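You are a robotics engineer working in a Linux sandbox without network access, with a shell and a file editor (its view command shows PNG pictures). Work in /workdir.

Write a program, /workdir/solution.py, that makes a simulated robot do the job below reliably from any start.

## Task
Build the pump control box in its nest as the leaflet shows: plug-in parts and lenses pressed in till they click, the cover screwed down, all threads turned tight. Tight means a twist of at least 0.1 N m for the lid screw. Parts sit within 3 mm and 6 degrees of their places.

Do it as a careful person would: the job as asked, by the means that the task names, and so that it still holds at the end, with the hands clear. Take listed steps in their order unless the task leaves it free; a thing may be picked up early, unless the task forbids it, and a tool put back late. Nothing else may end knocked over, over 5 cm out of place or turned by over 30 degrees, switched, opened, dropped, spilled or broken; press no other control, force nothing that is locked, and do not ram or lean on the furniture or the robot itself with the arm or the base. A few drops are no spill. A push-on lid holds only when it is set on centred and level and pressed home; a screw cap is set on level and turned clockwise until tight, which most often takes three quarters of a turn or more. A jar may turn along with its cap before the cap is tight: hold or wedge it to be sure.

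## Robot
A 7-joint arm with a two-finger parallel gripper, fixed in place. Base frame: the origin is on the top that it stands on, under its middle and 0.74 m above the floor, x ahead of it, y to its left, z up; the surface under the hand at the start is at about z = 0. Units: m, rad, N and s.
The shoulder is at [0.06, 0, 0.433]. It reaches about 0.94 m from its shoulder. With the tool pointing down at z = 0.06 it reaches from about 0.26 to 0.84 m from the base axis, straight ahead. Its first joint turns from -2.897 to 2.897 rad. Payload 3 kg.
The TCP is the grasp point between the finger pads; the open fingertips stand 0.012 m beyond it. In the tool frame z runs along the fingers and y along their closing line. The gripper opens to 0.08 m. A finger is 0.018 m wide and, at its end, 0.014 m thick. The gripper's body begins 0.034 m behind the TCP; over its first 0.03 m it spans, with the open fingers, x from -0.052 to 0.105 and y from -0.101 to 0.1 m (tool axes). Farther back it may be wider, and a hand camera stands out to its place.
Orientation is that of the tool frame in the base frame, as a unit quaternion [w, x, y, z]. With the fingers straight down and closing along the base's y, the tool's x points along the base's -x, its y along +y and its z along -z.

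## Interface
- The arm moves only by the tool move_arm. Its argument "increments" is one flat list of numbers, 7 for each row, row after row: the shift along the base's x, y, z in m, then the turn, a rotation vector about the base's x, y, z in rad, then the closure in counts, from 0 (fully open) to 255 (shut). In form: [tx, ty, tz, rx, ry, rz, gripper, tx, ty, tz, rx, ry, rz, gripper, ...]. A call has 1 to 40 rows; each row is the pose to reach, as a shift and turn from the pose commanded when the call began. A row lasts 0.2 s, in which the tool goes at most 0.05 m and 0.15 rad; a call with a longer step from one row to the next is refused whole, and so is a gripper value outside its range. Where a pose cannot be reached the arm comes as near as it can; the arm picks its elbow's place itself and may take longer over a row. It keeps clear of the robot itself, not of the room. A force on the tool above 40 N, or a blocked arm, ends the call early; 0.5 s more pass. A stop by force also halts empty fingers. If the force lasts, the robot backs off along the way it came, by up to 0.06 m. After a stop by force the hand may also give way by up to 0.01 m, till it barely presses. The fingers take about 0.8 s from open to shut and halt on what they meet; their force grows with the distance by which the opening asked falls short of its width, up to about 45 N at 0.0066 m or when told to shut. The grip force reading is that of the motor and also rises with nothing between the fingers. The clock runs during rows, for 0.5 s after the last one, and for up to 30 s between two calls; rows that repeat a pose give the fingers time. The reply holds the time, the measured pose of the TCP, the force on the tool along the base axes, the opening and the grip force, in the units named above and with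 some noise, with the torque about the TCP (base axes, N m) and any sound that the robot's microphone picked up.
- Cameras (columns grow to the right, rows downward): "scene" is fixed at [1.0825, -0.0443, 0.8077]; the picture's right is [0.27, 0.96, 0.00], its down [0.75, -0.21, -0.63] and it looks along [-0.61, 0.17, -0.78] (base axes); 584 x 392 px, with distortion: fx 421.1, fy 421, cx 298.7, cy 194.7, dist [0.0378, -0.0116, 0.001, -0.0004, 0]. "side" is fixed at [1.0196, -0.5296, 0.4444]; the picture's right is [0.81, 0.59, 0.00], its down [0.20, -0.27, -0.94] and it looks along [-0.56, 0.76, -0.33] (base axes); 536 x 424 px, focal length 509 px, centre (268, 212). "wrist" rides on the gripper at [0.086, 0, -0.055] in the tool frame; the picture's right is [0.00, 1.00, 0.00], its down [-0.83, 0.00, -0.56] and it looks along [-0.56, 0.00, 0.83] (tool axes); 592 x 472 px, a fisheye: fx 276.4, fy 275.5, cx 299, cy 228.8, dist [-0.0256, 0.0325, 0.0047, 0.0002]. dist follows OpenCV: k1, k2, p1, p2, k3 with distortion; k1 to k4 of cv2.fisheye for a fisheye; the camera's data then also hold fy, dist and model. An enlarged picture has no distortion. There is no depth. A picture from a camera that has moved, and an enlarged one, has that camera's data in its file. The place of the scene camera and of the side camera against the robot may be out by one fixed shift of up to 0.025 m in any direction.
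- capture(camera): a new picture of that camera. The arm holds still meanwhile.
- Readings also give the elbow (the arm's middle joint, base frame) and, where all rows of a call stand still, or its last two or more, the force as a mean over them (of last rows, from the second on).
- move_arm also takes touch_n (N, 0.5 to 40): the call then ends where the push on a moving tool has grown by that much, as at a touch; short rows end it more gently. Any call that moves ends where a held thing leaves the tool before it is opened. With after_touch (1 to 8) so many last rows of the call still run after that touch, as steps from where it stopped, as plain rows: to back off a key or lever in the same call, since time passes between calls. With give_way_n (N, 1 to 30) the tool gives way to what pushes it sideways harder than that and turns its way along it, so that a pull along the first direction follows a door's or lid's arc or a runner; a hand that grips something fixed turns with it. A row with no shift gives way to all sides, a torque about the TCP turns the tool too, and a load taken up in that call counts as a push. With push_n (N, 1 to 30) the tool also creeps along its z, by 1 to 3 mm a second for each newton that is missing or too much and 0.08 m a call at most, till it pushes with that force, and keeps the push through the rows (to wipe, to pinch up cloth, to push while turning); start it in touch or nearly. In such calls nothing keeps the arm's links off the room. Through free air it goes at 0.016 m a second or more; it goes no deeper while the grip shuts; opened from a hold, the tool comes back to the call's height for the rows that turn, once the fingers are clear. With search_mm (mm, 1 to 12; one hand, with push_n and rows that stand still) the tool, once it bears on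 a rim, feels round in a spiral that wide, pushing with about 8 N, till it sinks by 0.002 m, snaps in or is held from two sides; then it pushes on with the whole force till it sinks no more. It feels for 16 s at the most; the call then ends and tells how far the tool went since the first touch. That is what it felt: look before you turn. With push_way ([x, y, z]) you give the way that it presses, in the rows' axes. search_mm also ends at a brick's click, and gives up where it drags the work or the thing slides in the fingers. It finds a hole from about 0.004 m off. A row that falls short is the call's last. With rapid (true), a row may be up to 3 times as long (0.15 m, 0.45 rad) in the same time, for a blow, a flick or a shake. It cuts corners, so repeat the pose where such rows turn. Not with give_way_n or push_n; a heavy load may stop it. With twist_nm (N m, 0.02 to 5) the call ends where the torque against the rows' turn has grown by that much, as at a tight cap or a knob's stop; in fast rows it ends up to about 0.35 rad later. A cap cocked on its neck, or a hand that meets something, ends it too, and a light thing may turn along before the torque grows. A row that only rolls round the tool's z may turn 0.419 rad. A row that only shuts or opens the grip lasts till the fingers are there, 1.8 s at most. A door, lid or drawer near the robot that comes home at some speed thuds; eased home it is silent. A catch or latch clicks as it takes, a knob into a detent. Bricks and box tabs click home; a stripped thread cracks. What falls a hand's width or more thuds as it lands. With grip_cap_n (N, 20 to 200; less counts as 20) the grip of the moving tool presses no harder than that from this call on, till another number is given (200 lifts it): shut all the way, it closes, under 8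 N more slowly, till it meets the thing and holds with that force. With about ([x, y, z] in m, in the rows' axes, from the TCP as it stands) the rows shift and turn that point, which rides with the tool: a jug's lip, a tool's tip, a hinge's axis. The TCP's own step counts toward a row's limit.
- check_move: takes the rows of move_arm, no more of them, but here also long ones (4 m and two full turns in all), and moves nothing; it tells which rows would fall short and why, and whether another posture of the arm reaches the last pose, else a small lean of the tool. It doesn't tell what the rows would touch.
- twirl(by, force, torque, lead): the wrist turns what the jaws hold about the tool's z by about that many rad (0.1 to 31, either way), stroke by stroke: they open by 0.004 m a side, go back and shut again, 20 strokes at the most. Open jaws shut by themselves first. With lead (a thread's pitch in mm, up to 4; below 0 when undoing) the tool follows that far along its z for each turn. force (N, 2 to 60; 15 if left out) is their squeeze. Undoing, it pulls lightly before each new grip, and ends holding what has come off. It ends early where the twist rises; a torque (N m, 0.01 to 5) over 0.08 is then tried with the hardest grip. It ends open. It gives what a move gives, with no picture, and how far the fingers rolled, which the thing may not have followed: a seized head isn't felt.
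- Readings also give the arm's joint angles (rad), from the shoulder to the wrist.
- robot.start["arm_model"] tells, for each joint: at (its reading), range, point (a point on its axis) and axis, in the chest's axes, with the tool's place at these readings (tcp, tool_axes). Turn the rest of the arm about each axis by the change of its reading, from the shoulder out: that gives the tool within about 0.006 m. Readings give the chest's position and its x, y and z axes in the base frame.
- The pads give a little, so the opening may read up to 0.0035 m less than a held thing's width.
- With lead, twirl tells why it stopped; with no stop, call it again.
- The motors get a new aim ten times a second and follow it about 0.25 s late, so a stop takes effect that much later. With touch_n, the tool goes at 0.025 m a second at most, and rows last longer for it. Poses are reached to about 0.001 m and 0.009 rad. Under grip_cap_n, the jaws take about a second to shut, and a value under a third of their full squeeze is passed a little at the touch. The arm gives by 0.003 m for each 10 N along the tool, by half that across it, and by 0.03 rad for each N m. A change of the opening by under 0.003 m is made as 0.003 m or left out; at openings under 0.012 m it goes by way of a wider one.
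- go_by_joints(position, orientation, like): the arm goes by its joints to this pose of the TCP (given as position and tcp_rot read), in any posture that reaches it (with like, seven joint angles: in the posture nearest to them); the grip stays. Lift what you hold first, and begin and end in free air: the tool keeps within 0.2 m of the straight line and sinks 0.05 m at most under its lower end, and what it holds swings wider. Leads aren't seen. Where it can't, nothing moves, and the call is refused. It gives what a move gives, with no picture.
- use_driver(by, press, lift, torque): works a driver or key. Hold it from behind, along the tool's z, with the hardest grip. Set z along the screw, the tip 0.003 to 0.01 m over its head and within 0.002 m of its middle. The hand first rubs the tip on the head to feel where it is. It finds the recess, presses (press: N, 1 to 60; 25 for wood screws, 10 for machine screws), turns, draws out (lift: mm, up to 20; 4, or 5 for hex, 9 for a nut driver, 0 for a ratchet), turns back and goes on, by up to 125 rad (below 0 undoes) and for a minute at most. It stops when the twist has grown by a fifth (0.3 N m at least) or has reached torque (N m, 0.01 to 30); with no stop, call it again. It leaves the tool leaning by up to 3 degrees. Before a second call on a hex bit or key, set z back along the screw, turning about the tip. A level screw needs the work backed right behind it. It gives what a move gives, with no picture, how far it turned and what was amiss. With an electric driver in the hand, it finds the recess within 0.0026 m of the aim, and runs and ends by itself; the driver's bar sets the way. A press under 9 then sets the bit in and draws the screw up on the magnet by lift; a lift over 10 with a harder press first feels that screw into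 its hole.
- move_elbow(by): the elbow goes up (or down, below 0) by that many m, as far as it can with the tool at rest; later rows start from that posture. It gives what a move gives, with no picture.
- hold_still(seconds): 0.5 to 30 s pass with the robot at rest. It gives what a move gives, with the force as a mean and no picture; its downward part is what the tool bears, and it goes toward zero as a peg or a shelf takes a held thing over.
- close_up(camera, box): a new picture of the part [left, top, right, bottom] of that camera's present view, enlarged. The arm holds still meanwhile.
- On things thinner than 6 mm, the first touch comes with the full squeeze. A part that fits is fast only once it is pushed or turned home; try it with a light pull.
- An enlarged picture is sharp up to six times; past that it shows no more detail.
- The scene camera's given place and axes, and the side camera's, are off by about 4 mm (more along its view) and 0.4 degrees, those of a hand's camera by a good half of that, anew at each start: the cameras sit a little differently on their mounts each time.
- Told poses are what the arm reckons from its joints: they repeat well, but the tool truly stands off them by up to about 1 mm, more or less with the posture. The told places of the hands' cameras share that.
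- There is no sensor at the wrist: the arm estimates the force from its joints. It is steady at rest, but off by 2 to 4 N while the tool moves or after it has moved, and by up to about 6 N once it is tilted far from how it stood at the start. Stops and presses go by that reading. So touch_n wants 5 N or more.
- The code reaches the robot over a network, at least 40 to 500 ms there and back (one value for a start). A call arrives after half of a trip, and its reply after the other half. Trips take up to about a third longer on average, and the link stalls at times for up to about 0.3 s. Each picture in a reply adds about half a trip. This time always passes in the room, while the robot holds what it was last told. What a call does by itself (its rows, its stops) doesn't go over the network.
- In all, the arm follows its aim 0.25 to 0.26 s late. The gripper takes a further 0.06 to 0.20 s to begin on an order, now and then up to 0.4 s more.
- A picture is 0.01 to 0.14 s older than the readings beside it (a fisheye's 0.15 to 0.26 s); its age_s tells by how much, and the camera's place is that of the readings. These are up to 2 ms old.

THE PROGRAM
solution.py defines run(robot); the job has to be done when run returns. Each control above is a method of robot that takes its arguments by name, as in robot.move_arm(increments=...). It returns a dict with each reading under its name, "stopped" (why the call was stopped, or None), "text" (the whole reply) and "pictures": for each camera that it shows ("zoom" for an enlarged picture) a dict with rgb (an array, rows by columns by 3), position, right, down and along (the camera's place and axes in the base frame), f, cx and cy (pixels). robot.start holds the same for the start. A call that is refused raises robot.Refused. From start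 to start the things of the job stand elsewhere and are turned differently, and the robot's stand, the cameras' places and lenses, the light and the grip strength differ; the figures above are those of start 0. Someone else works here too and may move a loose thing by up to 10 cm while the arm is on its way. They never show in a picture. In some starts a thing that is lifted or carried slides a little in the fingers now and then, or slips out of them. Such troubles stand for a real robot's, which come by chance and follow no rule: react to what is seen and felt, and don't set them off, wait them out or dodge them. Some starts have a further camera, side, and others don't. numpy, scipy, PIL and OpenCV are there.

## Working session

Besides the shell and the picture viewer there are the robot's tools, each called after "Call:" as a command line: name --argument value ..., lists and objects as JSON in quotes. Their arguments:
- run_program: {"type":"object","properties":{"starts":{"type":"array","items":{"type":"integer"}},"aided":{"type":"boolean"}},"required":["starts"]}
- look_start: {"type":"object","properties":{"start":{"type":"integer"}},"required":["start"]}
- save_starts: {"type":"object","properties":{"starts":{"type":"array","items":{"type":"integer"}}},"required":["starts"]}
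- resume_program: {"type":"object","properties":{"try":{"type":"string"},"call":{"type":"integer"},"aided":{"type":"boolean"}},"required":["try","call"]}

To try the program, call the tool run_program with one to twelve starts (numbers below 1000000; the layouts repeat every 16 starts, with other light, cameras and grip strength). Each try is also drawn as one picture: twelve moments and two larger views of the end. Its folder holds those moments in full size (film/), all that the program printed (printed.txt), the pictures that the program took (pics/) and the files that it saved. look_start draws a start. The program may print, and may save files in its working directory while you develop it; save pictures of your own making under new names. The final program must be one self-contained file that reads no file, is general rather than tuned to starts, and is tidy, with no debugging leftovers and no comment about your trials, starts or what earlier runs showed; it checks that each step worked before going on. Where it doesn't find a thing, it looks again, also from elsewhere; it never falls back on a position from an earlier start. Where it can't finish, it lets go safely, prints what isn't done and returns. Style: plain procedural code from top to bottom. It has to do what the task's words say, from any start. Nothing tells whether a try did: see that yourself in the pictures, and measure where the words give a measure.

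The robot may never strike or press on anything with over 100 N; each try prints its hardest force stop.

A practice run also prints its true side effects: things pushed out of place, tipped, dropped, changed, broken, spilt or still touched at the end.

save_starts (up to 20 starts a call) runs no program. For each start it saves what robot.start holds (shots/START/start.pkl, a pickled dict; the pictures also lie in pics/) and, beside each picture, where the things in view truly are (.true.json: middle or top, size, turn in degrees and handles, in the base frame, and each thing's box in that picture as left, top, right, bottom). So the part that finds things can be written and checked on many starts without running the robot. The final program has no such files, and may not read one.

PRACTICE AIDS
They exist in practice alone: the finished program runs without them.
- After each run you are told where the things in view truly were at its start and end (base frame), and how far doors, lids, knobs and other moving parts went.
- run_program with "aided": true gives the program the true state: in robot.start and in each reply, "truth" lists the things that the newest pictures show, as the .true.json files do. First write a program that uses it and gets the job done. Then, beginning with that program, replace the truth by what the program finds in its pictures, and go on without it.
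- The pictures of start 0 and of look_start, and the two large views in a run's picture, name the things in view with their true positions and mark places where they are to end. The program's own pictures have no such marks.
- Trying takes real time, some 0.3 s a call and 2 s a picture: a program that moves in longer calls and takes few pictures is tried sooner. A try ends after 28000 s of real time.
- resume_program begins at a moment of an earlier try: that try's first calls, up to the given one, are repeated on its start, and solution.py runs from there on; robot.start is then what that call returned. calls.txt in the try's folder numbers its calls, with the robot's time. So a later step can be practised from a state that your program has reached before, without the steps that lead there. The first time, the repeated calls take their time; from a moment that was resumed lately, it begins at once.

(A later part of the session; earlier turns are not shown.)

```bash
cd /workdir; cat src/f_world.py
```

```text
# ---------------------------------------------------------------- what lies where

KINDS = ["cover", "base", "leaflet", "board", "driver", "strip", "relay", "module", "motor plug", "mains plug",
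         "fuse", "fuse", "grommet", "grommet", "grommet", "capacitor", "sensor plug",
         "green lens", "red lens", "screw", "screw"]
LATTICE, FINE_LATTICE = (np.array(list(itertools.product(np.linspace(-1, 1, n), repeat=3))) for n in (5, 13))


def new_thing(number, kind):
    """sure: it was last seen at its pose; doubt: how poor that look was; loose: it stands free;
    fallen: it may lie anyhow; done: it is built in; stood: the poses from which it was taken off the bench;
    spoilt: the tool poses from which taking it went wrong."""
    return SimpleNamespace(number=number, kind=kind, form=SHAPES[kind], pose=None, doubt=np.inf, sure=False,
                           loose=kind not in ("base", "strip", "driver", "leaflet"), fallen=False, done=False,
                           stood=[], spoilt=[])


def things(kind):
    return [thing for thing in cell.things if thing.kind == kind]


def is_small(thing):
    return thing.form.radius < 50


def middle_of(thing):
    return apply(thing.pose, thing.form.middle)


def lose(thing):
    thing.sure, thing.fallen = False, True


def posture(pose):
    """0 for a thing that stands upright, 1 for one that lies, 2 for one on its head."""
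    return int(round(1 - pose[2, 2]))


def lowest(thing, pose):
    return apply(pose, thing.form.skin)[:, 2].min()


def toppling(thing, pose):
    """The least turn that makes a thing rest flat, as a rotation vector."""
    up = pose[2, :3]
    rests = [np.r_[np.copysign(rest[2, :2], up[:2]) if thing.form.repeat else norm(rest[2, :2]) * unit(up[:2]), rest[2, 2]]
             for rest in thing.form.rests]
    return swing(pose[:3, :3] @ max(rests, key=lambda rest: rest @ up), Z)


def laid_flat(thing, pose, floor=0.0):
    pose = turned(apply(pose, thing.form.middle), rot(toppling(thing, pose))) @ pose
    return shifted(pose, (floor - lowest(thing, pose)) * Z)


def is_perched(thing):
    return norm(toppling(thing, thing.pose)) > 0.005


def obstacles(*skipped):
    """The solids and poses of all that stands about."""
    return [(STAND, np.eye(4))] + [(thing.form.solids, thing.pose) for thing in cell.things
                                   if thing.pose is not None and thing not in (cell.held, *skipped)]


def screens(view, thing):
    """All that may hide a thing in a view."""
    held = [(cell.held.form.solids, view.tool @ cell.grip)] if cell.held not in (None, thing) else []
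    doubted = [other for other in cell.things if not other.sure]
    return obstacles(thing, *doubted) + held


def is_sharp(view, form, place):
    """Whether a shape at that place is within a view, and large enough there to be told."""
    ray = place - view.pose[:3, 3]
    return in_sight(view, place[None])[0] and form.radius * view.f[0] / norm(ray) > 26


def on_bench(place):
    x, y, _ = apply(inv(cell.base.pose), place) if cell.base.sure else (0, 0, 0)
    return -640 < x < 560 and -290 < y < 380 and norm(place[:2]) < 1050


def note_pose(thing, pose, view):
    """Takes a measured pose over, unless a nearer or steeper look has told the same."""
    ray = apply(pose, thing.form.middle) - view.pose[:3, 3]
    doubt = norm(ray) ** 3 / ray[2] ** 2
    if not thing.sure or doubt < 1.3 * thing.doubt or norm(pose[:3, 3] - thing.pose[:3, 3]) > max(3, doubt / 100):
        thing.pose, thing.doubt = pose, doubt
    thing.sure = True


def recheck(view, thing):
    """Measures a thing anew. Gives whether it is still there, or None if the view can't tell."""
    if not is_sharp(view, thing.form, middle_of(thing)):
        return None
    others = screens(view, thing)
    result = fit([view], thing.form, thing.pose, (4, 4, 0, 0, 0, 4), (4, 3, 2, 1, 0.6, 0.6), others)
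    if result.shown < 0.5:
        return None
    if result.support < 0.6 and is_small(thing):
        place = middle_of(thing) * [1, 1, 0]
        result = match(view, thing.form, place, 10, [shifted(thing.pose, -place)], others)
    if result.support < 0.5:
        return None if result.shown < 0.7 else False
    note_pose(thing, result.pose, view)
    return True


def unexplained(view, thing):
    """The pixels that have a thing's colour and belong to nothing that is known."""
    mask = (tint(view, thing.form.signs[0][0]) > 0.5).astype(np.uint8)
    if thing.form.colour == "grey":
        mask &= cv2.morphologyEx(view.soft[..., 1], cv2.MORPH_GRADIENT, np.ones((3, 3))) > 0.6
    known = [(STAND, np.eye(4)), (hand_solids(view.gap), view.tool)]
    for other in cell.things:
        if other.sure:
            floor = thing.fallen and not is_small(other) and other.form.colour != thing.form.colour
            known.append((other.form.solids[int(floor):], view.tool @ cell.grip if other is cell.held else other.pose))
    for solids, T in known:
        for solid in solids:
            corners = apply(T, solid[:3] + (solid[3:6] + 2) * LATTICE)
            corners = corners[unit(corners - view.pose[:3, 3]) @ view.pose[:3, 2] > 0.15]
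            if len(corners) > 2:
                cv2.fillConvexPoly(mask, cv2.convexHull(project(view, corners).astype(np.int32)), 0)
    return mask


def floor_under(view, spot, rise):
    """The place on the highest floor over which a pixel shows something, rise mm above it."""
    places = [ground(view, spot, rise) - rise * Z]
    for host in cell.things:
        if host.sure and host.kind in ("base", "board", "cover", "strip") and host is not cell.held:
            floor = host.form.solids[0]
            place = ground(view, spot, host.pose[2, 3] + floor[2] + floor[5] + rise) - rise * Z
            if (np.abs(apply(inv(host.pose), place) - floor[:3]) < floor[3:6])[:2].all():
                places.append(place)
    return max(places, key=lambda place: place[2])


def rests_of(thing):
    """The ways in which a thing may rest. A screw does not stand on its tip."""
    return thing.form.rests[thing.kind == "screw":] if thing.fallen else thing.form.rests[:1]


def patches(view, thing):
    """The places where a view shows a patch of a thing's colour and size."""
    form = thing.form
    rise = np.mean([apply(rest, form.middle)[2] for rest in rests_of(thing)])
    scale = view.f[0] / (1.2 * (view.pose[2, 3] - rise))
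    if form.radius * scale < 20:
        return []
    bridge = np.ones((int(form.gaps / 2 * scale) * 2 + 1,) * 2)
    _, _, sizes, spots = cv2.connectedComponentsWithStats(cv2.morphologyEx(unexplained(view, thing), cv2.MORPH_CLOSE, bridge))
    places = []
    for area, spot in zip(sizes[1:, cv2.CC_STAT_AREA], spots[1:]):
        place = floor_under(view, spot, rise) if thing.fallen else ground(view, spot, rise) - rise * Z
        area = area * (norm(place + rise * Z - view.pose[:3, 3]) / view.f[0]) ** 2
        if form.patch < area < 12 * form.radius ** 2 and on_bench(place) and is_sharp(view, form, place + rise * Z):
            places.append(place)
    return places


def collides(thing, pose):
    """Whether the body of a thing at that pose would be inside something that is known to be there."""
    solid = thing.form.solids[thing.form.handle]
    points = apply(pose, solid[:3] + 0.7 * solid[3:6] * LATTICE)
    return lowest(thing, pose) < -3 or any((depth_in(other.form.solids, apply(inv(other.pose), points)) < 0).mean() > 0.05
                                           for other in cell.things if other.sure and other not in (thing, cell.held))


def seek(view, thing):
    """Looks for a thing among the patches of a view that nothing else explains."""
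    form, others, found = thing.form, screens(view, thing), []
    for place in patches(view, thing):
        if thing.sure and norm(place - thing.pose[:3, 3]) > 130:
            continue
        result = match(view, form, place, 6 + form.radius * (0.8 if thing.fallen else 0.5), rests_of(thing), others)
        signed = in_sight(view, apply(result.pose, form.signs[-1][1]), others).mean() > 0.5
        clear = not (is_small(thing) and collides(thing, result.pose))
        if signed and clear and result.shown > 0.5 and result.support > (0.68 if thing.sure else 0.58):
            found.append(result)
    if found:
        thing.sure = False
        note_pose(thing, max(found, key=lambda result: result.support).pose, view)
        if thing.kind == "strip":
            for part, x in zip(things("green lens") + things("red lens") + things("screw"), (0, 45, 90, 135)):
                part.pose, part.sure, part.loose = thing.pose @ at(x, 0, 4), True, False


def scan(view):
    """Checks the loose things that a view shows, and looks in it for those that are missing or have moved."""
    open_cases = []
    for thing in cell.things:
        if thing is not cell.held and (thing.loose or not thing.sure):
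            there = recheck(view, thing) if thing.sure else False
            thing.sure = there is not False
            if there is False or (there is None and is_small(thing)):
                open_cases.append(thing)
    for thing in sorted(open_cases, key=lambda thing: thing.sure):
        if thing.fallen or thing.kind not in ("green lens", "red lens", "screw"):
            seek(view, thing)


def standing_out(view, thing, place):
    """How surely each pixel has a thing's colour and differs from what is usual round it."""
    zoom = 8 * norm(place - view.pose[:3, 3]) / (view.f[0] * thing.form.radius)
    small = cv2.resize(view.rgb, None, fx=zoom, fy=zoom, interpolation=cv2.INTER_AREA)
    usual = np.sqrt(cv2.resize(cv2.medianBlur(small, 41), view.size).astype(np.float32))
    return tint(view, thing.form.colour) * ramp(norm(view.soft - usual, axis=2), 0.5, 1.5)


def lumps(views, thing, place):
    """Where, near a place, several views agree on a lump of a thing's colour, the largest first."""
    steps = np.arange(-102, 103, 3.0)
    grid = np.stack(np.meshgrid(place[0] + steps, place[1] + steps, np.arange(2, 100, 3.0), indexing="ij"), -1)
    signs = np.array([sample(view, standing_out(view, thing, place), grid) for view in views])
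    likely = signs.sum(0) > 1
    seen = np.array([in_sight(view, grid[likely], screens(view, thing)) for view in views])
    solid = np.zeros(likely.shape)
    solid[likely] = ((seen * signs[:, likely]).sum(0) / np.maximum(seen.sum(0), 2.5)) ** 4
    found = []
    for _ in range(3):
        mass = uniform_filter(solid, int(thing.form.radius / 3) + 1, mode="constant")
        near = norm(grid - grid.reshape(-1, 3)[mass.argmax()], axis=-1) < thing.form.radius
        if 27 * solid[near].sum() > 0.08 * thing.form.size.prod():
            found.append(solid[near] @ grid[near] / solid[near].sum())
        solid[near] = 0
    return found


def make_out(views, thing, place):
    """Finds from several views how a fallen thing lies near a place, be it flat or perched on something."""
    form, others = thing.form, screens(views[0], thing)
    seeds = [middle_of(thing)] * thing.sure + (lumps(views, thing, place) if is_small(thing) else [place + 30 * Z])
    found = [fit(views, form, thing.pose, (4,) * 6, (3, 2, 1, 0.6, 0.6), others)]
    for seed in seeds:
        found += match_in_space(views, form, seed, others)
        found = [result for result in found if not collides(thing, result.pose)]
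        if any(result.support > 0.75 and result.shown > 0.6 for result in found):
            break
    best = max(found, key=merit, default=None)
    thing.sure = best is not None and best.support > 0.55 and best.shown > 0.35
    if thing.sure:
        floor = lowest(thing, best.pose)
        flat = fit(views, form, laid_flat(thing, best.pose, floor * (floor > 3)), (4, 4, floor > 3, 0, 0, 4), (2, 1, 0.6, 0.6), others)
        thing.pose, thing.doubt = flat.pose if flat.support > best.support - 0.07 else best.pose, 100
```

```bash
cd /workdir; cat src/g_plan.py
```

```text
# ---------------------------------------------------------------- room and reach

def balls_along(profile, half_width):
    """Balls (x, y, z, radius) on a profile of (x, height over the TCP), drawn out along the tool's y."""
    corners = np.array(profile, float)
    line = np.unique(np.vstack([np.linspace(a, b, 2 + int(norm(b - a) / 12)) for a, b in zip(corners, corners[1:])]), axis=0)
    return [(x, y, -height, 2.5) for x, height in line for y in np.linspace(-half_width, half_width, int(half_width / 4.5))]


BODY = np.array([*balls_along([(-30, 100), (-30, 60), (-21, 44), (-13, 35), (13, 35), (21, 44), (30, 60), (30, 100)], 102),
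                 *balls_along([(-53, 85), (-53, 44), (-28, 44)], 18),
                 *balls_along([(30, 75), (80, 47), (107, 63.5), (116, 87)], 20), (0, 0, -150, 62), (0, 0, -215, 62)])
FINGER = np.array([(x, share * np.interp(height, (6.3, 22.7), (14, 25.5)), -height, 0) for x in np.linspace(-9, 9, 5)
                   for height in (-12, -7, -1, 6, 10, 14, 18, 23, 29) for share in (0, 0.5, 1)])
HOVER = 55
PITCHES = np.radians([0, 10, -10, 20, -20, 28, -28, 34, -34, 45, 56])


def room_round(points, radii, skipped):
    """The least distance, up to 30 mm, between balls and what stands about."""
    least = 30.0
    for solids, T in obstacles(*skipped):
        local = apply(inv(T), points)
        low, high = (solids[:, :3] - solids[:, 3:6]).min(0), (solids[:, :3] + solids[:, 3:6]).max(0)
        near = np.maximum(low - local, local - high).max(1) < radii + least
        if near.any():
            least = min(least, (depth_in(solids, local[near]) - radii[near]).min())
    return least


def hand_room(tool, opening, *skipped):
    finger = FINGER + [0, opening / 2, 0, 0]
    balls = np.r_[BODY, finger, finger * [1, -1, 1, 1]]
    points = apply(tool, balls[:, :3])
    over_bench = (points[:, 2] - balls[:, 3]).min()
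    return min(room_round(points, balls[:, 3], skipped), 3 * over_bench)


def load_room(thing, pose):
    return room_round(apply(pose, thing.form.skin), np.zeros(len(thing.form.skin)), [thing])


def strain(tool):
    """Below zero where the arm takes a tool pose with ease, its elbow up."""
    turn = wrist_roll(tool)[0]
    flange = backed(tool, 207)[:3, 3] - cell.shoulder
    out = toward(heading(flange))
    outward, aside = np.arcsin(tool[:3, 2] @ out), np.arcsin(tool[:3, 2] @ np.cross(Z, out))
    far, high = norm(flange[:2]) - 88 * np.cos(outward), flange[2] - 88 * np.sin(outward)
    span = np.hypot(far, high)
    forearm = np.arctan2(far, -high) - np.arccos(min((392.8 ** 2 + span ** 2 - 326.7 ** 2) / (2 * 392.8 * span), 1))
    bend = forearm - outward - 0.212
    return max((span - 706) / 200, (215 - span) / 200, -1.85 - turn, turn - 3.4, -0.48 - bend,
               abs(aside) - 0.3 - 1.2 * max(bend, 0))


def travel(goal, opening=None):
    """Goes to a tool pose by the lowest way that is clear, for the hand and for what it holds."""
    def room(tool):
        load = load_room(cell.held, tool @ cell.grip) if cell.held else 30
        return min(hand_room(tool, max(cell.gap, cell.opening)), load)

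    def lifted(tool, height):
        return shifted(tool, max(height - tool[2, 3], 0) * Z)

    if abs(cell.joints[4]) > 2:
        turn_wrist_back()
    if opening is not None:
        cell.opening = opening
    start = cell.aim
    ease = max(0.05, strain(start), strain(goal)) + 0.01
    half = glide(start, goal, 10)
    half = half[len(half) // 2]
    detours = [[], *([shifted(half, out * toward(bearing(half[:3, 3])))] for out in (60, -60, 150))]
    exits = [start, shifted(start, 40 * toward(bearing(start[:3, 3])))]
    for need in (min(15, room(start) - 1.5, room(goal) - 1.5), 3):
        for height, first, detour in itertools.product(range(60, 401, 20), exits, detours):
            corners = [first, *(lifted(T, height) for T in (first, *detour, goal)), goal]
            corners = [B for A, B in zip([start] + corners, corners) if apart(A, B) > 0.01]
            poses = [T for A, B in zip([start] + corners, corners) for T in glide(A, B, 18)]
            if all(strain(T) < ease for T in poses) and all(room(T) > need for T in poses[2::4] + poses):
                move(*corners, goal, step=30 if cell.held else 45)
                raise_elbow()
                if apart(cell.tool, goal) > 4:
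                    move(goal, goal)
                if apart(cell.tool, goal) > 4:
                    raise Setback("the arm does not reach its pose")
                return
    raise Setback("there is no clear way for the hand")


def look_at(place, height, facing):
    """Brings the camera to see a place from above, looking about toward facing. Gives whether it could."""
    ring = place + 60 * np.array([toward(angle) for angle in range(6)])
    options = []
    for turn, slant in itertools.product(np.arange(-1.6, 3.3, 0.4), (0.36, 0.6, 0.15)):
        yaw = bearing(place) + turn
        tool = hand(place * [1, 1, 0] + (86 - slant * (height + 55 - place[2])) * toward(yaw) + height * Z, yaw)
        if strain(tool) < 0 and hand_room(tool, cell.opening) > 15:
            eye = (tool @ cell.mount)[:3, 3]
            hidden = np.any([blocked(solids, apply(inv(T), ring), apply(inv(T), eye)).any(1)
                             for solids, T in obstacles() if solids[:, 2].max() > 90], 0)
            options.append((abs(wrap(yaw - facing)) + 3 * abs(slant - 0.36) + 3 * hidden.mean(), len(options), tool))
    if options:
        travel(min(options)[2])
    return bool(options)


# ---------------------------------------------------------------- choosing a grip

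def pad_middle(height, pitch):
    """How far toward the hand from its tip a pitched pad has its middle, at a height over that tip."""
    slope = abs(np.sin(pitch)) + 1e-6
    return np.sign(pitch) * (height * slope + (np.clip(-height / slope, -9, 9) + 9) / 2) / np.cos(pitch)


def closing_lines(thing):
    """The directions in which the fingers can shut on a thing: each with the width, and the points that the pads may touch."""
    form, up = thing.form, thing.pose[2, :3]
    solid = form.solids[form.handle]
    widths = form.size if is_small(thing) else 2 * solid[3:6]
    lines = [(side * axis, widths[k], form.middle * axis + (solid[:3] + solid[3:6] * FINE_LATTICE) * (1 - axis))
             for k, axis in enumerate(np.eye(3)) for side in (-1, 1)]
    if not form.repeat:
        spine = solid[:3] + solid[5] * FINE_LATTICE * Z
        lines[:4] = [(toward(heading(up) + turn), widths[0], spine) for turn in np.arange(24) * np.pi / 12]
    return [line for line in lines if abs(up @ line[0]) < 0.72 and line[1] < 60]


def grips_for(thing, askew):
    """The ways to take a thing, the best first. Askew, the pads turn it square to themselves as they shut."""
    errors = itertools.product((0, 0.25, -0.25, 0.5, -0.5, 0.7, -0.7), (0, 0.18, -0.18, 0.35, -0.35))
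    shifts = ([(aside, *error) for error in errors if any(error) for aside in (0, -8, 8)] if askew
              else [(aside, 0, 0) for aside in (0, -4, 4, -8, 8)])
    roll_now, rough, grips = wrist_roll(cell.tool)[0], askew or (is_small(thing) and is_perched(thing)), []
    for line, width, face in closing_lines(thing):
        line = thing.pose[:3, :3] @ line
        slope = turned(middle_of(thing), rot(swing(line * [1, 1, 0], line)))
        pose, yaw = inv(slope) @ thing.pose, heading(line) - np.pi / 2
        face, upright = apply(pose, face), posture(pose) == 0
        top, floor, length = face[:, 2].max(), lowest(thing, pose), np.ptp(face @ toward(yaw))
        depths = thing.form.overlaps if upright else np.unique(np.minimum((20, 14, 9, 5), top - floor))[::-1]
        for pitch, depth in itertools.product(PITCHES, depths):
            corner = 9 * abs(np.sin(pitch))
            tips = max(top - depth, floor + 1.5 + corner)
            held = face[face[:, 2] > tips - corner * (not upright) + 0.3]
            if len(held) == 0:
                continue
            touch = held.mean(0)
            for aside, skew, tilt in shifts:
                if (abs(aside) > 0.31 * length + 4.5 * (not upright) or width * abs(np.tan(skew)) > length
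                        or (tilt and top - tips < 5 + width / 2 * abs(tilt))):
                    continue
                place = touch + (aside - pad_middle(touch[2] - tips, pitch)) * toward(yaw)
                square = backed(hand([*place[:2], tips], yaw, pitch), 12)
                cost = (3 * abs(pitch) + 3 * abs(skew) + 6 * abs(tilt) + 4 * abs(line[2]) + (depths[0] - depth) / 8
                        + abs(aside) / 5 + width / 8)
                tool = slope @ turned(touch, rot(skew * Z) @ rot(tilt * square[:3, 0])) @ square
                if strain(tool) < 0:
                    cost += (8 * max(strain(tool) + 0.08, 0) + 0.15 * abs(wrist_roll(tool)[0] - roll_now)
                             + sum(2 / (1 + apart(tool, other) / 10) for other in thing.spoilt))
                    grips.append(SimpleNamespace(cost=cost, tool=tool, width=width, depth=depth, hold=inv(square) @ pose,
                                                 span=width + length * abs(skew) + depth * abs(tilt), rough=rough, room={}))
    return sorted(grips, key=lambda grip: grip.cost)


def seatings(thing, grip, host, seats):
    """The ways to put a thing into one of its seats. A screw may be let go a little short of it."""
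    if grip.rough or -grip.hold[2, 2] < np.cos(thing.form.lean):
        return []
    shorts = (0, 4, 8) if thing.kind == "screw" else (0,)
    return [SimpleNamespace(cost=short + 10 * rank, host=host, seat=seat, place=seat @ at(0, 0, 0, turn), short=short)
            for rank, seat in enumerate(seats) for short in shorts
            for turn in np.arange(0, 6.2, thing.form.repeat or np.pi / 12)]


def free_spots(thing):
    """Free places on the bench in front of the nest: first those that are near, new to the thing, and roomy for a leaning hand."""
    def cost(spot):
        cramped = hand_room(hand(spot + 27 * Z, bearing(spot), -0.6), 45, thing) < 10
        used = sum(norm(spot[:2] - pose[:2, 3]) < 45 for pose in thing.stood)
        return norm(spot - thing.pose[:3, 3]) + 300 * (cramped + used)

    spots = apply(cell.base.pose, [(x, y, 0) for x in range(-250, 351, 40) for y in (-150, -195, -240)])
    return sorted((spot for spot in spots if 350 < norm((spot - cell.shoulder)[:2]) < 580
                   and room_round(spot[None] + 10 * Z, np.array([thing.form.radius]), [thing]) > 20), key=cost)


def stagings(thing, hold, spots, wanted):
    """The ways to set a thing down in the wanted posture, at best handy for the next grip.

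    It may be let go on an edge, a spare angle short of that posture, and then tips into it.
    """
    if not is_small(thing):
        return [SimpleNamespace(cost=0, host=None, place=thing.stood[-1], short=0)]
    axis, options = hold[:3, 2 if abs(hold[1, 2]) < 0.7 else 0], []
    for quarter, spare in itertools.product(range(4), (0, 0.1, 0.2, 0.4, 0.6)):
        level = wrap(quarter * np.pi / 2 - np.arctan2(axis[0], axis[2]))
        rest, pitch = hand(np.zeros(3), 0, level) @ hold, level - spare * np.sign(level)
        foot = abs(rest[0, :3]) @ (thing.form.size - 3) / (abs(rest[2, :3]) @ thing.form.size)
        if abs(pitch) > 1.1 or posture(rest) != wanted or spare > min(0.55 * foot, 0.6 if wanted else 0.2):
            continue
        for turn in np.arange(-2, 5) * np.pi / 4:
            pose = hand(np.zeros(3), turn, pitch) @ hold
            pose = shifted(pose, -apply(pose, thing.form.middle) * [1, 1, 0] - lowest(thing, pose) * Z)
            handy = (True, toward(-turn) @ rest[:3, 2] > 0.9, abs(np.sin(turn)) < 0.1)[wanted]
            options += [SimpleNamespace(cost=rank + 30 * spare + 30 * (not handy), host=None, short=0,
                                        place=at(*spot, bearing(spot)) @ pose) for rank, spot in enumerate(spots[:6])]
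    return options


def release_width(width):
    return max(width + 3.3, 12.5)


def end_pose(way, hold, lift=0.0):
    """The tool pose that holds a thing lift mm over its place."""
    place = way.place if way.host is None else way.host.pose @ way.place
    return shifted(place, lift * Z) @ inv(hold)


def best_way(thing, grip, ways, need):
    """Of the ways to put a thing, the cheapest that is within reach and leaves the fingers room to open."""
    ends = [(way, end_pose(way, grip.hold, way.short)) for way in ways]
    turn = wrist_roll(grip.tool)[0]
    for way, tool in sorted(ends, key=lambda end: end[0].cost + abs(wrist_roll(end[1])[0] - turn)):
        if strain(tool) < 0 and all(hand_room(T, release_width(grip.width), thing) > need for T in
                                    (tool, backed(tool, 12), backed(tool, 30), backed(tool, HOVER), shifted(tool, 25 * Z))):
            return way
    return None


def has_room(thing, grip, need):
    """Whether the open fingers can come down round a thing, and lift it, with need mm to spare."""
    if need not in grip.room:
        grip.room[need] = (
            all(hand_room(backed(grip.tool, back), grip.span + 2 * need + 4, thing) > need for back in (0, 12, 30, HOVER))
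            and all(load_room(thing, backed(grip.tool, back) @ grip.hold) > 1 for back in (20, 38, HOVER))
            and strain(backed(grip.tool, HOVER)) < 0)
    return grip.room[need]


def choose_grip(thing, host, seats):
    """A grip with room for the fingers, and where it takes the thing: to a seat if it can, else to a handier place."""
    spots, now = free_spots(thing), posture(thing.pose)
    postures = [wanted for wanted in (now - 1, now, now + 1) if (thing.kind == "screw") <= wanted <= 2 and is_small(thing)]
    for askew in (False, True) if is_small(thing) else (False,):
        grips = grips_for(thing, askew)
        for wanted, need in itertools.product((None, *postures), (4, 2, 0.6)):
            useful = (grip for grip in grips if wanted is not None or seatings(thing, grip, host, seats))
            for grip in itertools.islice((grip for grip in useful if has_room(thing, grip, max(need, 1.5))), 300):
                ways = seatings(thing, grip, host, seats) if wanted is None else stagings(thing, grip.hold, spots, wanted)
                way = best_way(thing, grip, ways, need)
                if way:
                    grip.opening = grip.span + 2 * max(need, 1.5) + 4
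                    return grip, way
    return None, None
```

```bash
cd /workdir; cat src/h_job.py
```

```text
# ---------------------------------------------------------------- looking round

# Places to look at, in the nest's frame, and the way to look at each, in degrees.
WIDE_LOOKS = [(0, 200, 90), (-230, 60, 150), (-470, 90, 180), (310, 30, 0), (130, -130, 0), (-230, -130, 180)]
NEAR_LOOKS = [(330, -100, 0), (270, 70, 0), (140, -130, 0), (-200, -140, 180), (-20, -180, 90), (-230, 60, 150),
              (0, 0, 90), (0, 160, 90), (-420, -100, 180), (-470, 120, 180), (470, -130, 0), (450, 150, 0)]


def missing():
    return [thing for thing in cell.things if not thing.sure]


def ring_of_views(height, turns):
    """Pictures of the base from several sides."""
    middle, views = middle_of(cell.base), []
    for turn in turns:
        yaw = bearing(middle) + turn
        tool = hand(middle * [1, 1, 0] + (95 - 0.3 * height) * toward(yaw) + height * Z, yaw)
        if strain(tool) < 0 and hand_room(tool, cell.opening) > 15:
            travel(tool)
            views.append(enlarge(middle, 135))
    return views


def calibrate(views):
    """Fits the base, either way round, and the camera's place on the hand to the pictures."""
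    others = [(STAND, np.eye(4))]
    result = max((fit(views, cell.base.form, cell.base.pose @ at(0, 0, 0, turn), (5, 5, 0.3, 0, 0, 3), (9, 6, 4, 3, 2, 1, 1, 0.6, 0.6),
                      others, eye_slack=(2, 2, 2, 0.1, 0.1, 0.1)) for turn in (0, np.pi)), key=lambda result: result.support)
    cell.base.sure = result.support > 0.6
    if cell.base.sure:
        cell.base.pose, cell.eye = result.pose, result.eye


def find_nest():
    """Sweeps over the bench till something like the base shows, and makes sure from above. Gives those pictures."""
    form, others = cell.base.form, [(STAND, np.eye(4))]
    move(shifted(cell.aim, (380 - cell.aim[2, 3]) * Z))
    for distance, angle in itertools.product((420, 560), np.radians([25, -10, 55, -50, 85])):
        travel(hand(cell.shoulder * [1, 1, 0] + distance * toward(angle) + 380 * Z, angle))
        view = capture()
        found = [match(view, form, place, 50, form.rests, others) for place in patches(view, cell.base)]
        for result in sorted(found, key=lambda result: -result.support)[:2]:
            cell.base.pose = result.pose
            views = ring_of_views(305, (0.8, -1.5, 3.0))
            if views:
                cell.base.pose = match(views[0], form, result.pose[:3, 3], 30, form.rests, others).pose
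                calibrate(views)
            if cell.base.sure:
                return views
            cell.base.pose = None
    raise Impasse("the base is not to be seen")


def look_round(looks, is_sought, radius=None):
    """Goes from look to look, and again from other sides, till nothing that is sought is missing."""
    for turn, (x, y, facing) in itertools.product((0, 100, -100), looks):
        if not any(map(is_sought, missing())):
            return
        place = apply(cell.base.pose, (x + 0.3 * turn, y, 0))
        if look_at(place, 310, heading(cell.base.pose[:3, 0]) + np.radians(facing + turn)):
            scan(enlarge(place, radius) if radius else capture())
    lost = [thing.kind for thing in missing() if is_sought(thing)]
    if lost:
        raise Impasse("nowhere to be seen: " + ", ".join(lost))


def survey():
    views = find_nest()
    look_round(WIDE_LOOKS, lambda thing: not is_small(thing))
    look_round(NEAR_LOOKS, is_small, radius=150)
    calibrate(views + ring_of_views(130, (3.0, 1.5, 0, -1.5)))
    if not cell.base.sure:
        raise Impasse("the base is not where it was seen")


def examine(thing, place):
    """Looks at a place from several sides. Unless the thing stands there upright, it counts as fallen."""
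    facing, views = heading(-cell.tool[:3, 0]), []
    for height, radius, turn in ((170, 110, 0), (170, 110, 1.6), (230, 150, 3.2), (170, 110, -1.6)):
        if (thing.fallen or not thing.sure) and look_at(place, height + 70 * (not is_small(thing)), facing + turn):
            views.append(enlarge(place, radius + 90 * (not is_small(thing))))
            scan(views[-1])
    thing.fallen |= not thing.sure
    if thing.fallen and views:
        make_out(views, thing, place)


def find(thing):
    """Looks for a thing round where it was last, and then farther and farther over the bench."""
    last = middle_of(thing) * [1, 1, 0]
    places = apply(cell.base.pose, list(itertools.product(range(-540, 541, 180), (-180, 0, 180, 330), (0,))))
    for place in [last, *sorted(places, key=lambda place: norm(place - last))]:
        examine(thing, place)
        if thing.sure:
            return
    raise Impasse(f"the {thing.kind} is nowhere to be seen")


# ---------------------------------------------------------------- taking and putting

def view_for(thing, place):
    return enlarge(place, 85) if is_small(thing) else capture()


def drag_free(thing):
    """Bears on a thing that is hemmed in with the shut fingertips, and draws it to where there is more room."""
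    points = apply(thing.pose, thing.form.skin)
    top, options = points[points[:, 2] > points[:, 2].max() - 1].mean(0), []
    for way in np.arange(12) * np.pi / 6:
        shift = (20 if is_small(thing) else 45) * toward(way)
        gain = sum(load_room(thing, shifted(thing.pose, shift + lift * Z)) for lift in (3, 12, 40))
        gain -= 2 * max(norm((top + shift - cell.shoulder)[:2]) - 680, 0)
        for yaw, pitch in itertools.product(np.arange(8) * np.pi / 4 + bearing(top), (0, 0.3, -0.3, 0.7)):
            tool = backed(hand(top + 9 * abs(np.sin(pitch)) * Z, yaw, pitch), 12)
            poses = [shifted(tool, 40 * Z), tool, shifted(tool, shift)]
            room = min(hand_room(T, 0, thing) for T in poses) if max(map(strain, poses)) < 0 else 0
            if room > 1.5:
                options.append((10 * abs(pitch) - min(room, 8) - gain, len(options), poses, shift))
    if not options:
        raise Setback("there is no room to take it")
    _, _, (above, tool, _), shift = min(options)
    travel(above, 0)
    move(shifted(tool, 6 * Z), step=3, touch_n=8)
    press(8)
    send(glide(cell.aim, shifted(cell.aim, shift), 3), push_n=10, push_way=[0, 0, -1])
    rise_to(above[2, 3])
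    thing.pose = shifted(thing.pose, shift)
    lose(thing)


def take(thing, host, seats):
    """Picks a thing up after a last look at it. Gives where it is to go."""
    looked_from = None
    for _ in range(8):
        if not thing.sure:
            find(thing)
        grip, way = choose_grip(thing, host, seats)
        if grip is None:
            drag_free(thing)
            continue
        above = backed(grip.tool, HOVER)
        thing.spoilt.append(grip.tool)
        if looked_from is not None and apart(looked_from, above) < 25:
            break
        if above[2, 0] < -0.2 and thing.doubt > 300 and look_at(middle_of(thing), 110, heading(-above[:3, 0])):
            scan(view_for(thing, middle_of(thing)))
        travel(above, grip.opening)
        thing.spoilt.pop()
        view, looked_from = view_for(thing, middle_of(thing)), above
        scan(view)
        thing.sure = thing.sure and (thing.loose or recheck(view, thing) is not False)
    else:
        raise Setback("no grip holds good")
    cell.opening = grip.opening
    move(above, step=10)
    move(grip.tool, step=3, touch_n=8)
    if apart(cell.tool, grip.tool) > 3.5:
        raise Setback("the hand does not reach it")
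    miss = apply(inv(grip.tool), cell.tool[:3, 3])
    set_fingers(0, grip_cap_n=thing.form.squeeze)
    if not -4 < cell.gap - grip.width < 2:
        raise Setback("the fingers have not found it")
    thing.spoilt.pop()
    if lowest(thing, thing.pose) < 1 and not is_perched(thing):
        thing.stood.append(thing.pose)
    cell.held, cell.grip, cell.width, thing.loose = thing, shifted(grip.hold, -miss * [1, 0, 1]), grip.width, True
    move(above, step=12)
    return way


def is_holding():
    return cell.held is not None and cell.opening == 0 and cell.gap > cell.width - 4


def let_go():
    """Opens the fingers as far as there is room, and draws the hand back."""
    thing, cell.held = cell.held, None
    thing.pose, thing.doubt = cell.tool @ cell.grip, np.inf
    least = release_width(max(cell.width, cell.gap))
    set_fingers(next((least + more for more in (8, 4, 2)
                      if all(hand_room(backed(cell.tool, back), least + more, thing)
                             > min(hand_room(cell.tool, least, thing) - 0.1, 2.5) for back in (0, 12, 30))), least))
    move(backed(cell.aim, 12), backed(cell.aim, HOVER), step=12)


def check_grip(view, thing):
    """Measures whether the thing has slid down in the fingers. The grooves of the pads centre what is round."""
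    def measure(slide, slack):
        return fit([view], thing.form, shifted(view.tool @ cell.grip, -slide * Z), slack, (3, 2, 1, 1, 0.6, 0.6),
                   axes=rot(heading(view.tool[:3, 0]) * Z))

    kept = measure(0, (1, 0.3, 0, 0, 0, 0) if thing.form.repeat else (0.1, 0.1, 1, 0, 0, 0))
    slid = max((measure(slide, (1, 0.3, 2, 0, 0 if is_small(thing) else 1, 0)) for slide in (0, 3, 7)),
               key=lambda result: result.support)
    sunk = (view.tool @ cell.grip - slid.pose)[2, 3] > 1.5
    if slid.support > max(kept.support + 0.15, 0.55) and (sunk or not is_small(thing)):
        cell.grip = inv(view.tool) @ slid.pose
    elif kept.support > 0.5:
        cell.grip = (cell.grip + inv(view.tool) @ kept.pose) / 2


def line_up(thing, way):
    """Measures the thing in the fingers and its host below in one picture, and brings it just over its place."""
    view = view_for(thing, apply(cell.tool, 45 * Z))
    check_grip(view, thing)
    result = fit([view], way.host.form, way.host.pose, (0.7, 0.7, 0, 0, 0, 0.4), (2, 1, 0.6, 0.6), screens(view, way.host))
    if result.support > 0.35 and result.shown > 0.15:
        way.host.pose = result.pose
    settle(end_pose(way, cell.grip, thing.form.entry + 3))


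def standing_proud(way):
    """How far the thing in the fingers is from the bottom of its place."""
    return cell.tool[2, 3] - end_pose(way, cell.grip)[2, 3]


def feel_in(thing, way):
    """Lowers a thing into its seat, feeling round for the opening if it lands on the rim."""
    rim = way.short + 3 if thing.kind == "screw" else thing.form.entry - 0.8
    if way.short:
        send(glide(cell.aim, end_pose(way, cell.grip, way.short), 2), touch_n=6)
    else:
        press(6)
    for again in (False, True):
        if (again or standing_proud(way) > rim) and is_holding():
            press(9, rounds=1, search_mm=3)
        if not is_holding():
            raise Setback("it has left the fingers")
        if not way.short:
            bear(thing.form.push, end_pose(way, cell.grip)[2, 3] - 3)
            bear(2)
        if clicked() or standing_proud(way) < (4.5 if thing.form.clicks else rim):
            return
    raise Setback("it does not go in")


def set_aside(thing, way):
    """Sets the thing in the fingers down on the bench, for a better grip."""
    tool = end_pose(way, cell.grip)
    travel(shifted(tool, HOVER * Z))
    move(shifted(tool, 9 * Z), step=12)
    if send(glide(cell.aim, shifted(tool, -1.0 * Z), 1.5), touch_n=5):
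        send([shifted(cell.aim, 0.7 * Z)])
    let_go()
    thing.pose = laid_flat(thing, thing.pose)
    lose(thing)


# ---------------------------------------------------------------- building in

def see_in_seat(thing, seat):
    """Looks, if need be from several sides, how a thing stands in its seat."""
    middle, facing = apply(seat, thing.form.middle), heading(-cell.tool[:3, 0])
    slack = (0.3, 0.3, 3, 0.2, 0.2, 0.2) if is_small(thing) else (1, 1, 2, 1, 1, 1)
    for turn in (0, 1.6, 3.2, -1.6):
        if turn == 0 or look_at(middle, middle[2] + 60 + thing.form.radius, facing + turn):
            view = view_for(thing, middle)
            result = max((fit([view], thing.form, shifted(seat, lift * Z), slack, (2, 1.5, 1, 0.6, 0.6), screens(view, thing))
                          for lift in (0, 4, 8)), key=lambda result: result.support)
            if result.support > 0.5 and norm(apply(result.pose, thing.form.middle)[:2] - middle[:2]) < 3:
                thing.pose, thing.sure, thing.loose = result.pose, True, False
                return
    lose(thing)
    raise Setback("it is not in its seat")


def press_with_fingertips(thing, seat, force, clearance):
    """Presses on top of a thing, coming down from clearance mm over its seat. Gives how far it then stands over it."""
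    top = apply(seat, thing.form.solids[thing.form.handle][:3] * [1, 1, 0] + (thing.form.size[2] + 12) * Z)
    tools = [hand(top, heading(seat[:3, 0]) + turn * np.pi / 2) for turn in range(4)]
    tool = min((T for T in tools if strain(T) < 0), key=lambda T: apart(T, cell.tool) / 100 - min(hand_room(T, 0, thing), 8))
    travel(shifted(tool, 40 * Z), 0)
    settle(shifted(tool, clearance * Z))
    press(6)
    if force > 6:
        bear(force, top[2] - 3)
    proud = cell.tool[2, 3] - top[2]
    bear(3)
    move(shifted(tool, 40 * Z), step=15)
    return proud


def press_home(thing, seat):
    """Presses a thing down till it is level with its seat and, if it is of that kind, has clicked.

    Gives the seat at the height that was felt.
    """
    for force in (thing.form.push, thing.form.push, 6):
        proud = press_with_fingertips(thing, seat, force, 14 if thing.form.clicks else 8)
        if abs(proud) < 2.2 and (clicked() or not thing.form.clicks or force == 6):
            return shifted(seat, proud * Z)
        if proud < -4:
            lose(thing)
            raise Setback("it is not in its seat")
    see_in_seat(thing, seat)
    raise Setback("it is not home")


def wind(head, strokes):
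    """Turns a screw clockwise with the hardest grip, stroke by stroke. The pads slip once it is tight."""
    tool = hand(head, bearing(head) + 3.0)
    travel(shifted(tool, 25 * Z), 19)
    settle(shifted(tool, 9 * Z))
    move(tool, step=2, touch_n=8)
    for _ in range(strokes):
        set_fingers(0, grip_cap_n=200)
        roll(4.6)
        set_fingers(19)
        move(shifted(cell.aim, 2 * Z))
        roll(-4.6)
        move(tool)


def twist_is_felt():
    """Tries the screw between the fingers with a little more than the twist that counts as tight."""
    stop = str(note(cell.robot.twirl(by=3, force=40, torque=0.14, lead=0.1))["stopped"])
    cell.aim, cell.opening = cell.tool, cell.gap
    slipped = re.search(r"at about ([\d.]+) N m", stop)
    return "torque asked" in stop or bool(slipped and float(slipped[1]) > 0.11)


def screw_down(thing, seat):
    """Turns the screw that stands in its hole till it is down and tight, the fingertips just clear of the cover."""
    head = seat[:3, 3] + (thing.form.size[2] - 3.3 + 12) * Z

    def draw_off():
        set_fingers(19)
        rise_to(head[2] + 30)

    for strokes in (7, 3, 3, 3, 3):
        try:
            wind(head, strokes)
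            tight = twist_is_felt()
            draw_off()
            if abs(press_with_fingertips(thing, seat, 6, THREAD + 4)) < 1.0 and tight:
                wind(head, 2)
                draw_off()
                return
        except Setback as trouble:
            print(f"screw: {trouble}")
            draw_off()
    see_in_seat(thing, seat)
    raise Setback("it does not come tight")


def set_in(thing, way):
    """Puts the thing in the fingers into its seat, where it may also drop. Gives how far over it the thing was felt."""
    try:
        travel(end_pose(way, cell.grip, HOVER))
        line_up(thing, way)
        feel_in(thing, way)
        felt = standing_proud(way)
        let_go()
        return felt
    except Setback:
        if is_holding() or norm((cell.tool - end_pose(way, cell.grip))[:2, 3]) > 10:
            raise
        recover()
        return np.inf


def make_fast(thing, seat, felt):
    """Makes sure that a thing in its seat is home."""
    if not (clicked() and abs(felt) < 2.5):
        see_in_seat(thing, seat)
        seen = (apply(thing.pose, thing.form.skin) - apply(seat, thing.form.skin))[:, 2].max()
        if thing.kind == "screw":
            seat = shifted(seat, -THREAD * Z)
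            screw_down(thing, seat)
        elif thing.kind != "grommet" or felt > 1.5 or seen > 2.5:
            seat = press_home(thing, seat)
    thing.pose, thing.sure, thing.loose, thing.done = seat, True, False, True


def way_fallen_into(thing, host, seats):
    """The seat that a thing has dropped into, if any."""
    for seat, turn in itertools.product(seats, (0, thing.form.repeat)):
        off = inv(host.pose @ seat @ at(0, 0, 0, turn)) @ thing.pose
        if norm(off[:2, 3]) < 2.5 and off[2, 3] < thing.form.entry and off[2, 2] > 0.98 and (off[0, 0] > 0.99 or not thing.form.repeat):
            return SimpleNamespace(host=host, seat=seat, place=seat @ at(0, 0, 0, turn))
    return None


def recover():
    """After a setback: gets clear of the work and frees the hand. What sticks fast is left where it is."""
    thing = cell.held
    if thing and not is_holding():
        thing.pose, cell.held = cell.tool @ cell.grip, None
        lose(thing)
    if not cell.held and cell.opening == 0:
        set_fingers(cell.gap + 5)
    if not cell.held:
        send(glide(cell.aim, backed(cell.aim, 40 * (cell.tool[2, 3] < 150)), 10))
        return
    lodged = load_room(thing, cell.tool @ cell.grip) < 1
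    if lodged and send(glide(cell.aim, shifted(cell.aim, 20 * Z), 2), touch_n=12) and is_holding():
        bear(0)
        let_go()
        lose(thing)
        return
    grip, now = SimpleNamespace(tool=cell.tool, hold=cell.grip, width=cell.width), posture(cell.tool @ cell.grip)
    ways = (best_way(thing, grip, stagings(thing, cell.grip, free_spots(thing), wanted), 1) for wanted in (now, 1, 0, 2))
    way = next(filter(None, ways), None)
    if not way:
        raise Setback("there is no place to set it down")
    set_aside(thing, way)


def build_in(kind, host, seats):
    """Builds one thing of a kind into one of the free seats, which is then struck off."""
    thing = min((thing for thing in things(kind) if not thing.done),
                key=lambda thing: norm((thing.pose - host.pose @ seats[0])[:3, 3]))
    hindered = False
    for _ in range(16):
        try:
            if hindered:
                recover()
            hindered, way, felt, cell.heard = False, None, np.inf, ""
            if not thing.sure:
                find(thing)
                way = way_fallen_into(thing, host, seats)
            if not way:
                way = take(thing, host, seats)
                if not way.host:
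                    set_aside(thing, way)
                    continue
                felt = set_in(thing, way)
            make_fast(thing, host.pose @ way.place, felt)
            seats[:] = [seat for seat in seats if seat is not way.seat]
            return
        except Setback as trouble:
            print(f"{kind}: {trouble}")
            hindered = True
            if thing.loose and thing is not cell.held:
                lose(thing)
    raise Impasse(f"the {kind} cannot be built in")


def leaflet_steps():
    """In the leaflet's order: the kind of thing, what it goes into, and its seats there."""
    base, board, cover = (things(kind)[0] for kind in ("base", "board", "cover"))
    return [("grommet", base, [at(x, -74.5, 14) for x in (-46, 0, 46)]),
            ("board", base, [at(0, 8, 20)]),
            *((kind, board, [at(x, y, 2) for _, x, y in sockets])
              for kind, sockets in itertools.groupby(SOCKETS, lambda socket: socket[0])),
            ("cover", base, [at(0, 0, 32)]),
            ("screw", cover, [at(x, 0, 26) for x in (-86, 86)]),
            ("green lens", cover, [at(-26, -48, 36)]),
            ("red lens", cover, [at(26, -48, 36)])]


def begin(robot):
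    picture = robot.start["pictures"]["wrist"]
    cell.robot, cell.heard, cell.held, cell.opening, cell.eye = robot, "", None, 80, np.eye(4)
    note(robot.start)
    cell.aim, cell.mount = cell.tool, inv(cell.tool) @ told_pose(picture)
    cell.shoulder = 1000 * np.array(robot.start["chest position"]) + 60 * X
    cell.lens = view_of(picture)
    pixels = picture["rgb"].reshape(-1, 3).astype(float)
    plain = pixels[(pixels.min(1) > 0.65 * pixels.max(1)) & (pixels.max(1) > 50) & (pixels.max(1) < 245)]
    cell.grey = np.median(plain / plain[:, 1:2], 0)
    cell.things = [new_thing(number, kind) for number, kind in enumerate(KINDS)]
    cell.base = things("base")[0]


def run(robot):
    begin(robot)
    steps = leaflet_steps()
    try:
        survey()
        for kind, host, seats in steps:
            while seats:
                build_in(kind, host, seats)
        print("The box is built.")
    except (Impasse, Setback, robot.Refused) as trouble:
        print(f"Stopped: {trouble}. Not built in: {', '.join(kind for kind, _, seats in steps for _ in seats)}.")
        with contextlib.suppress(Setback, robot.Refused):
            recover()
    rise_to(200)
```

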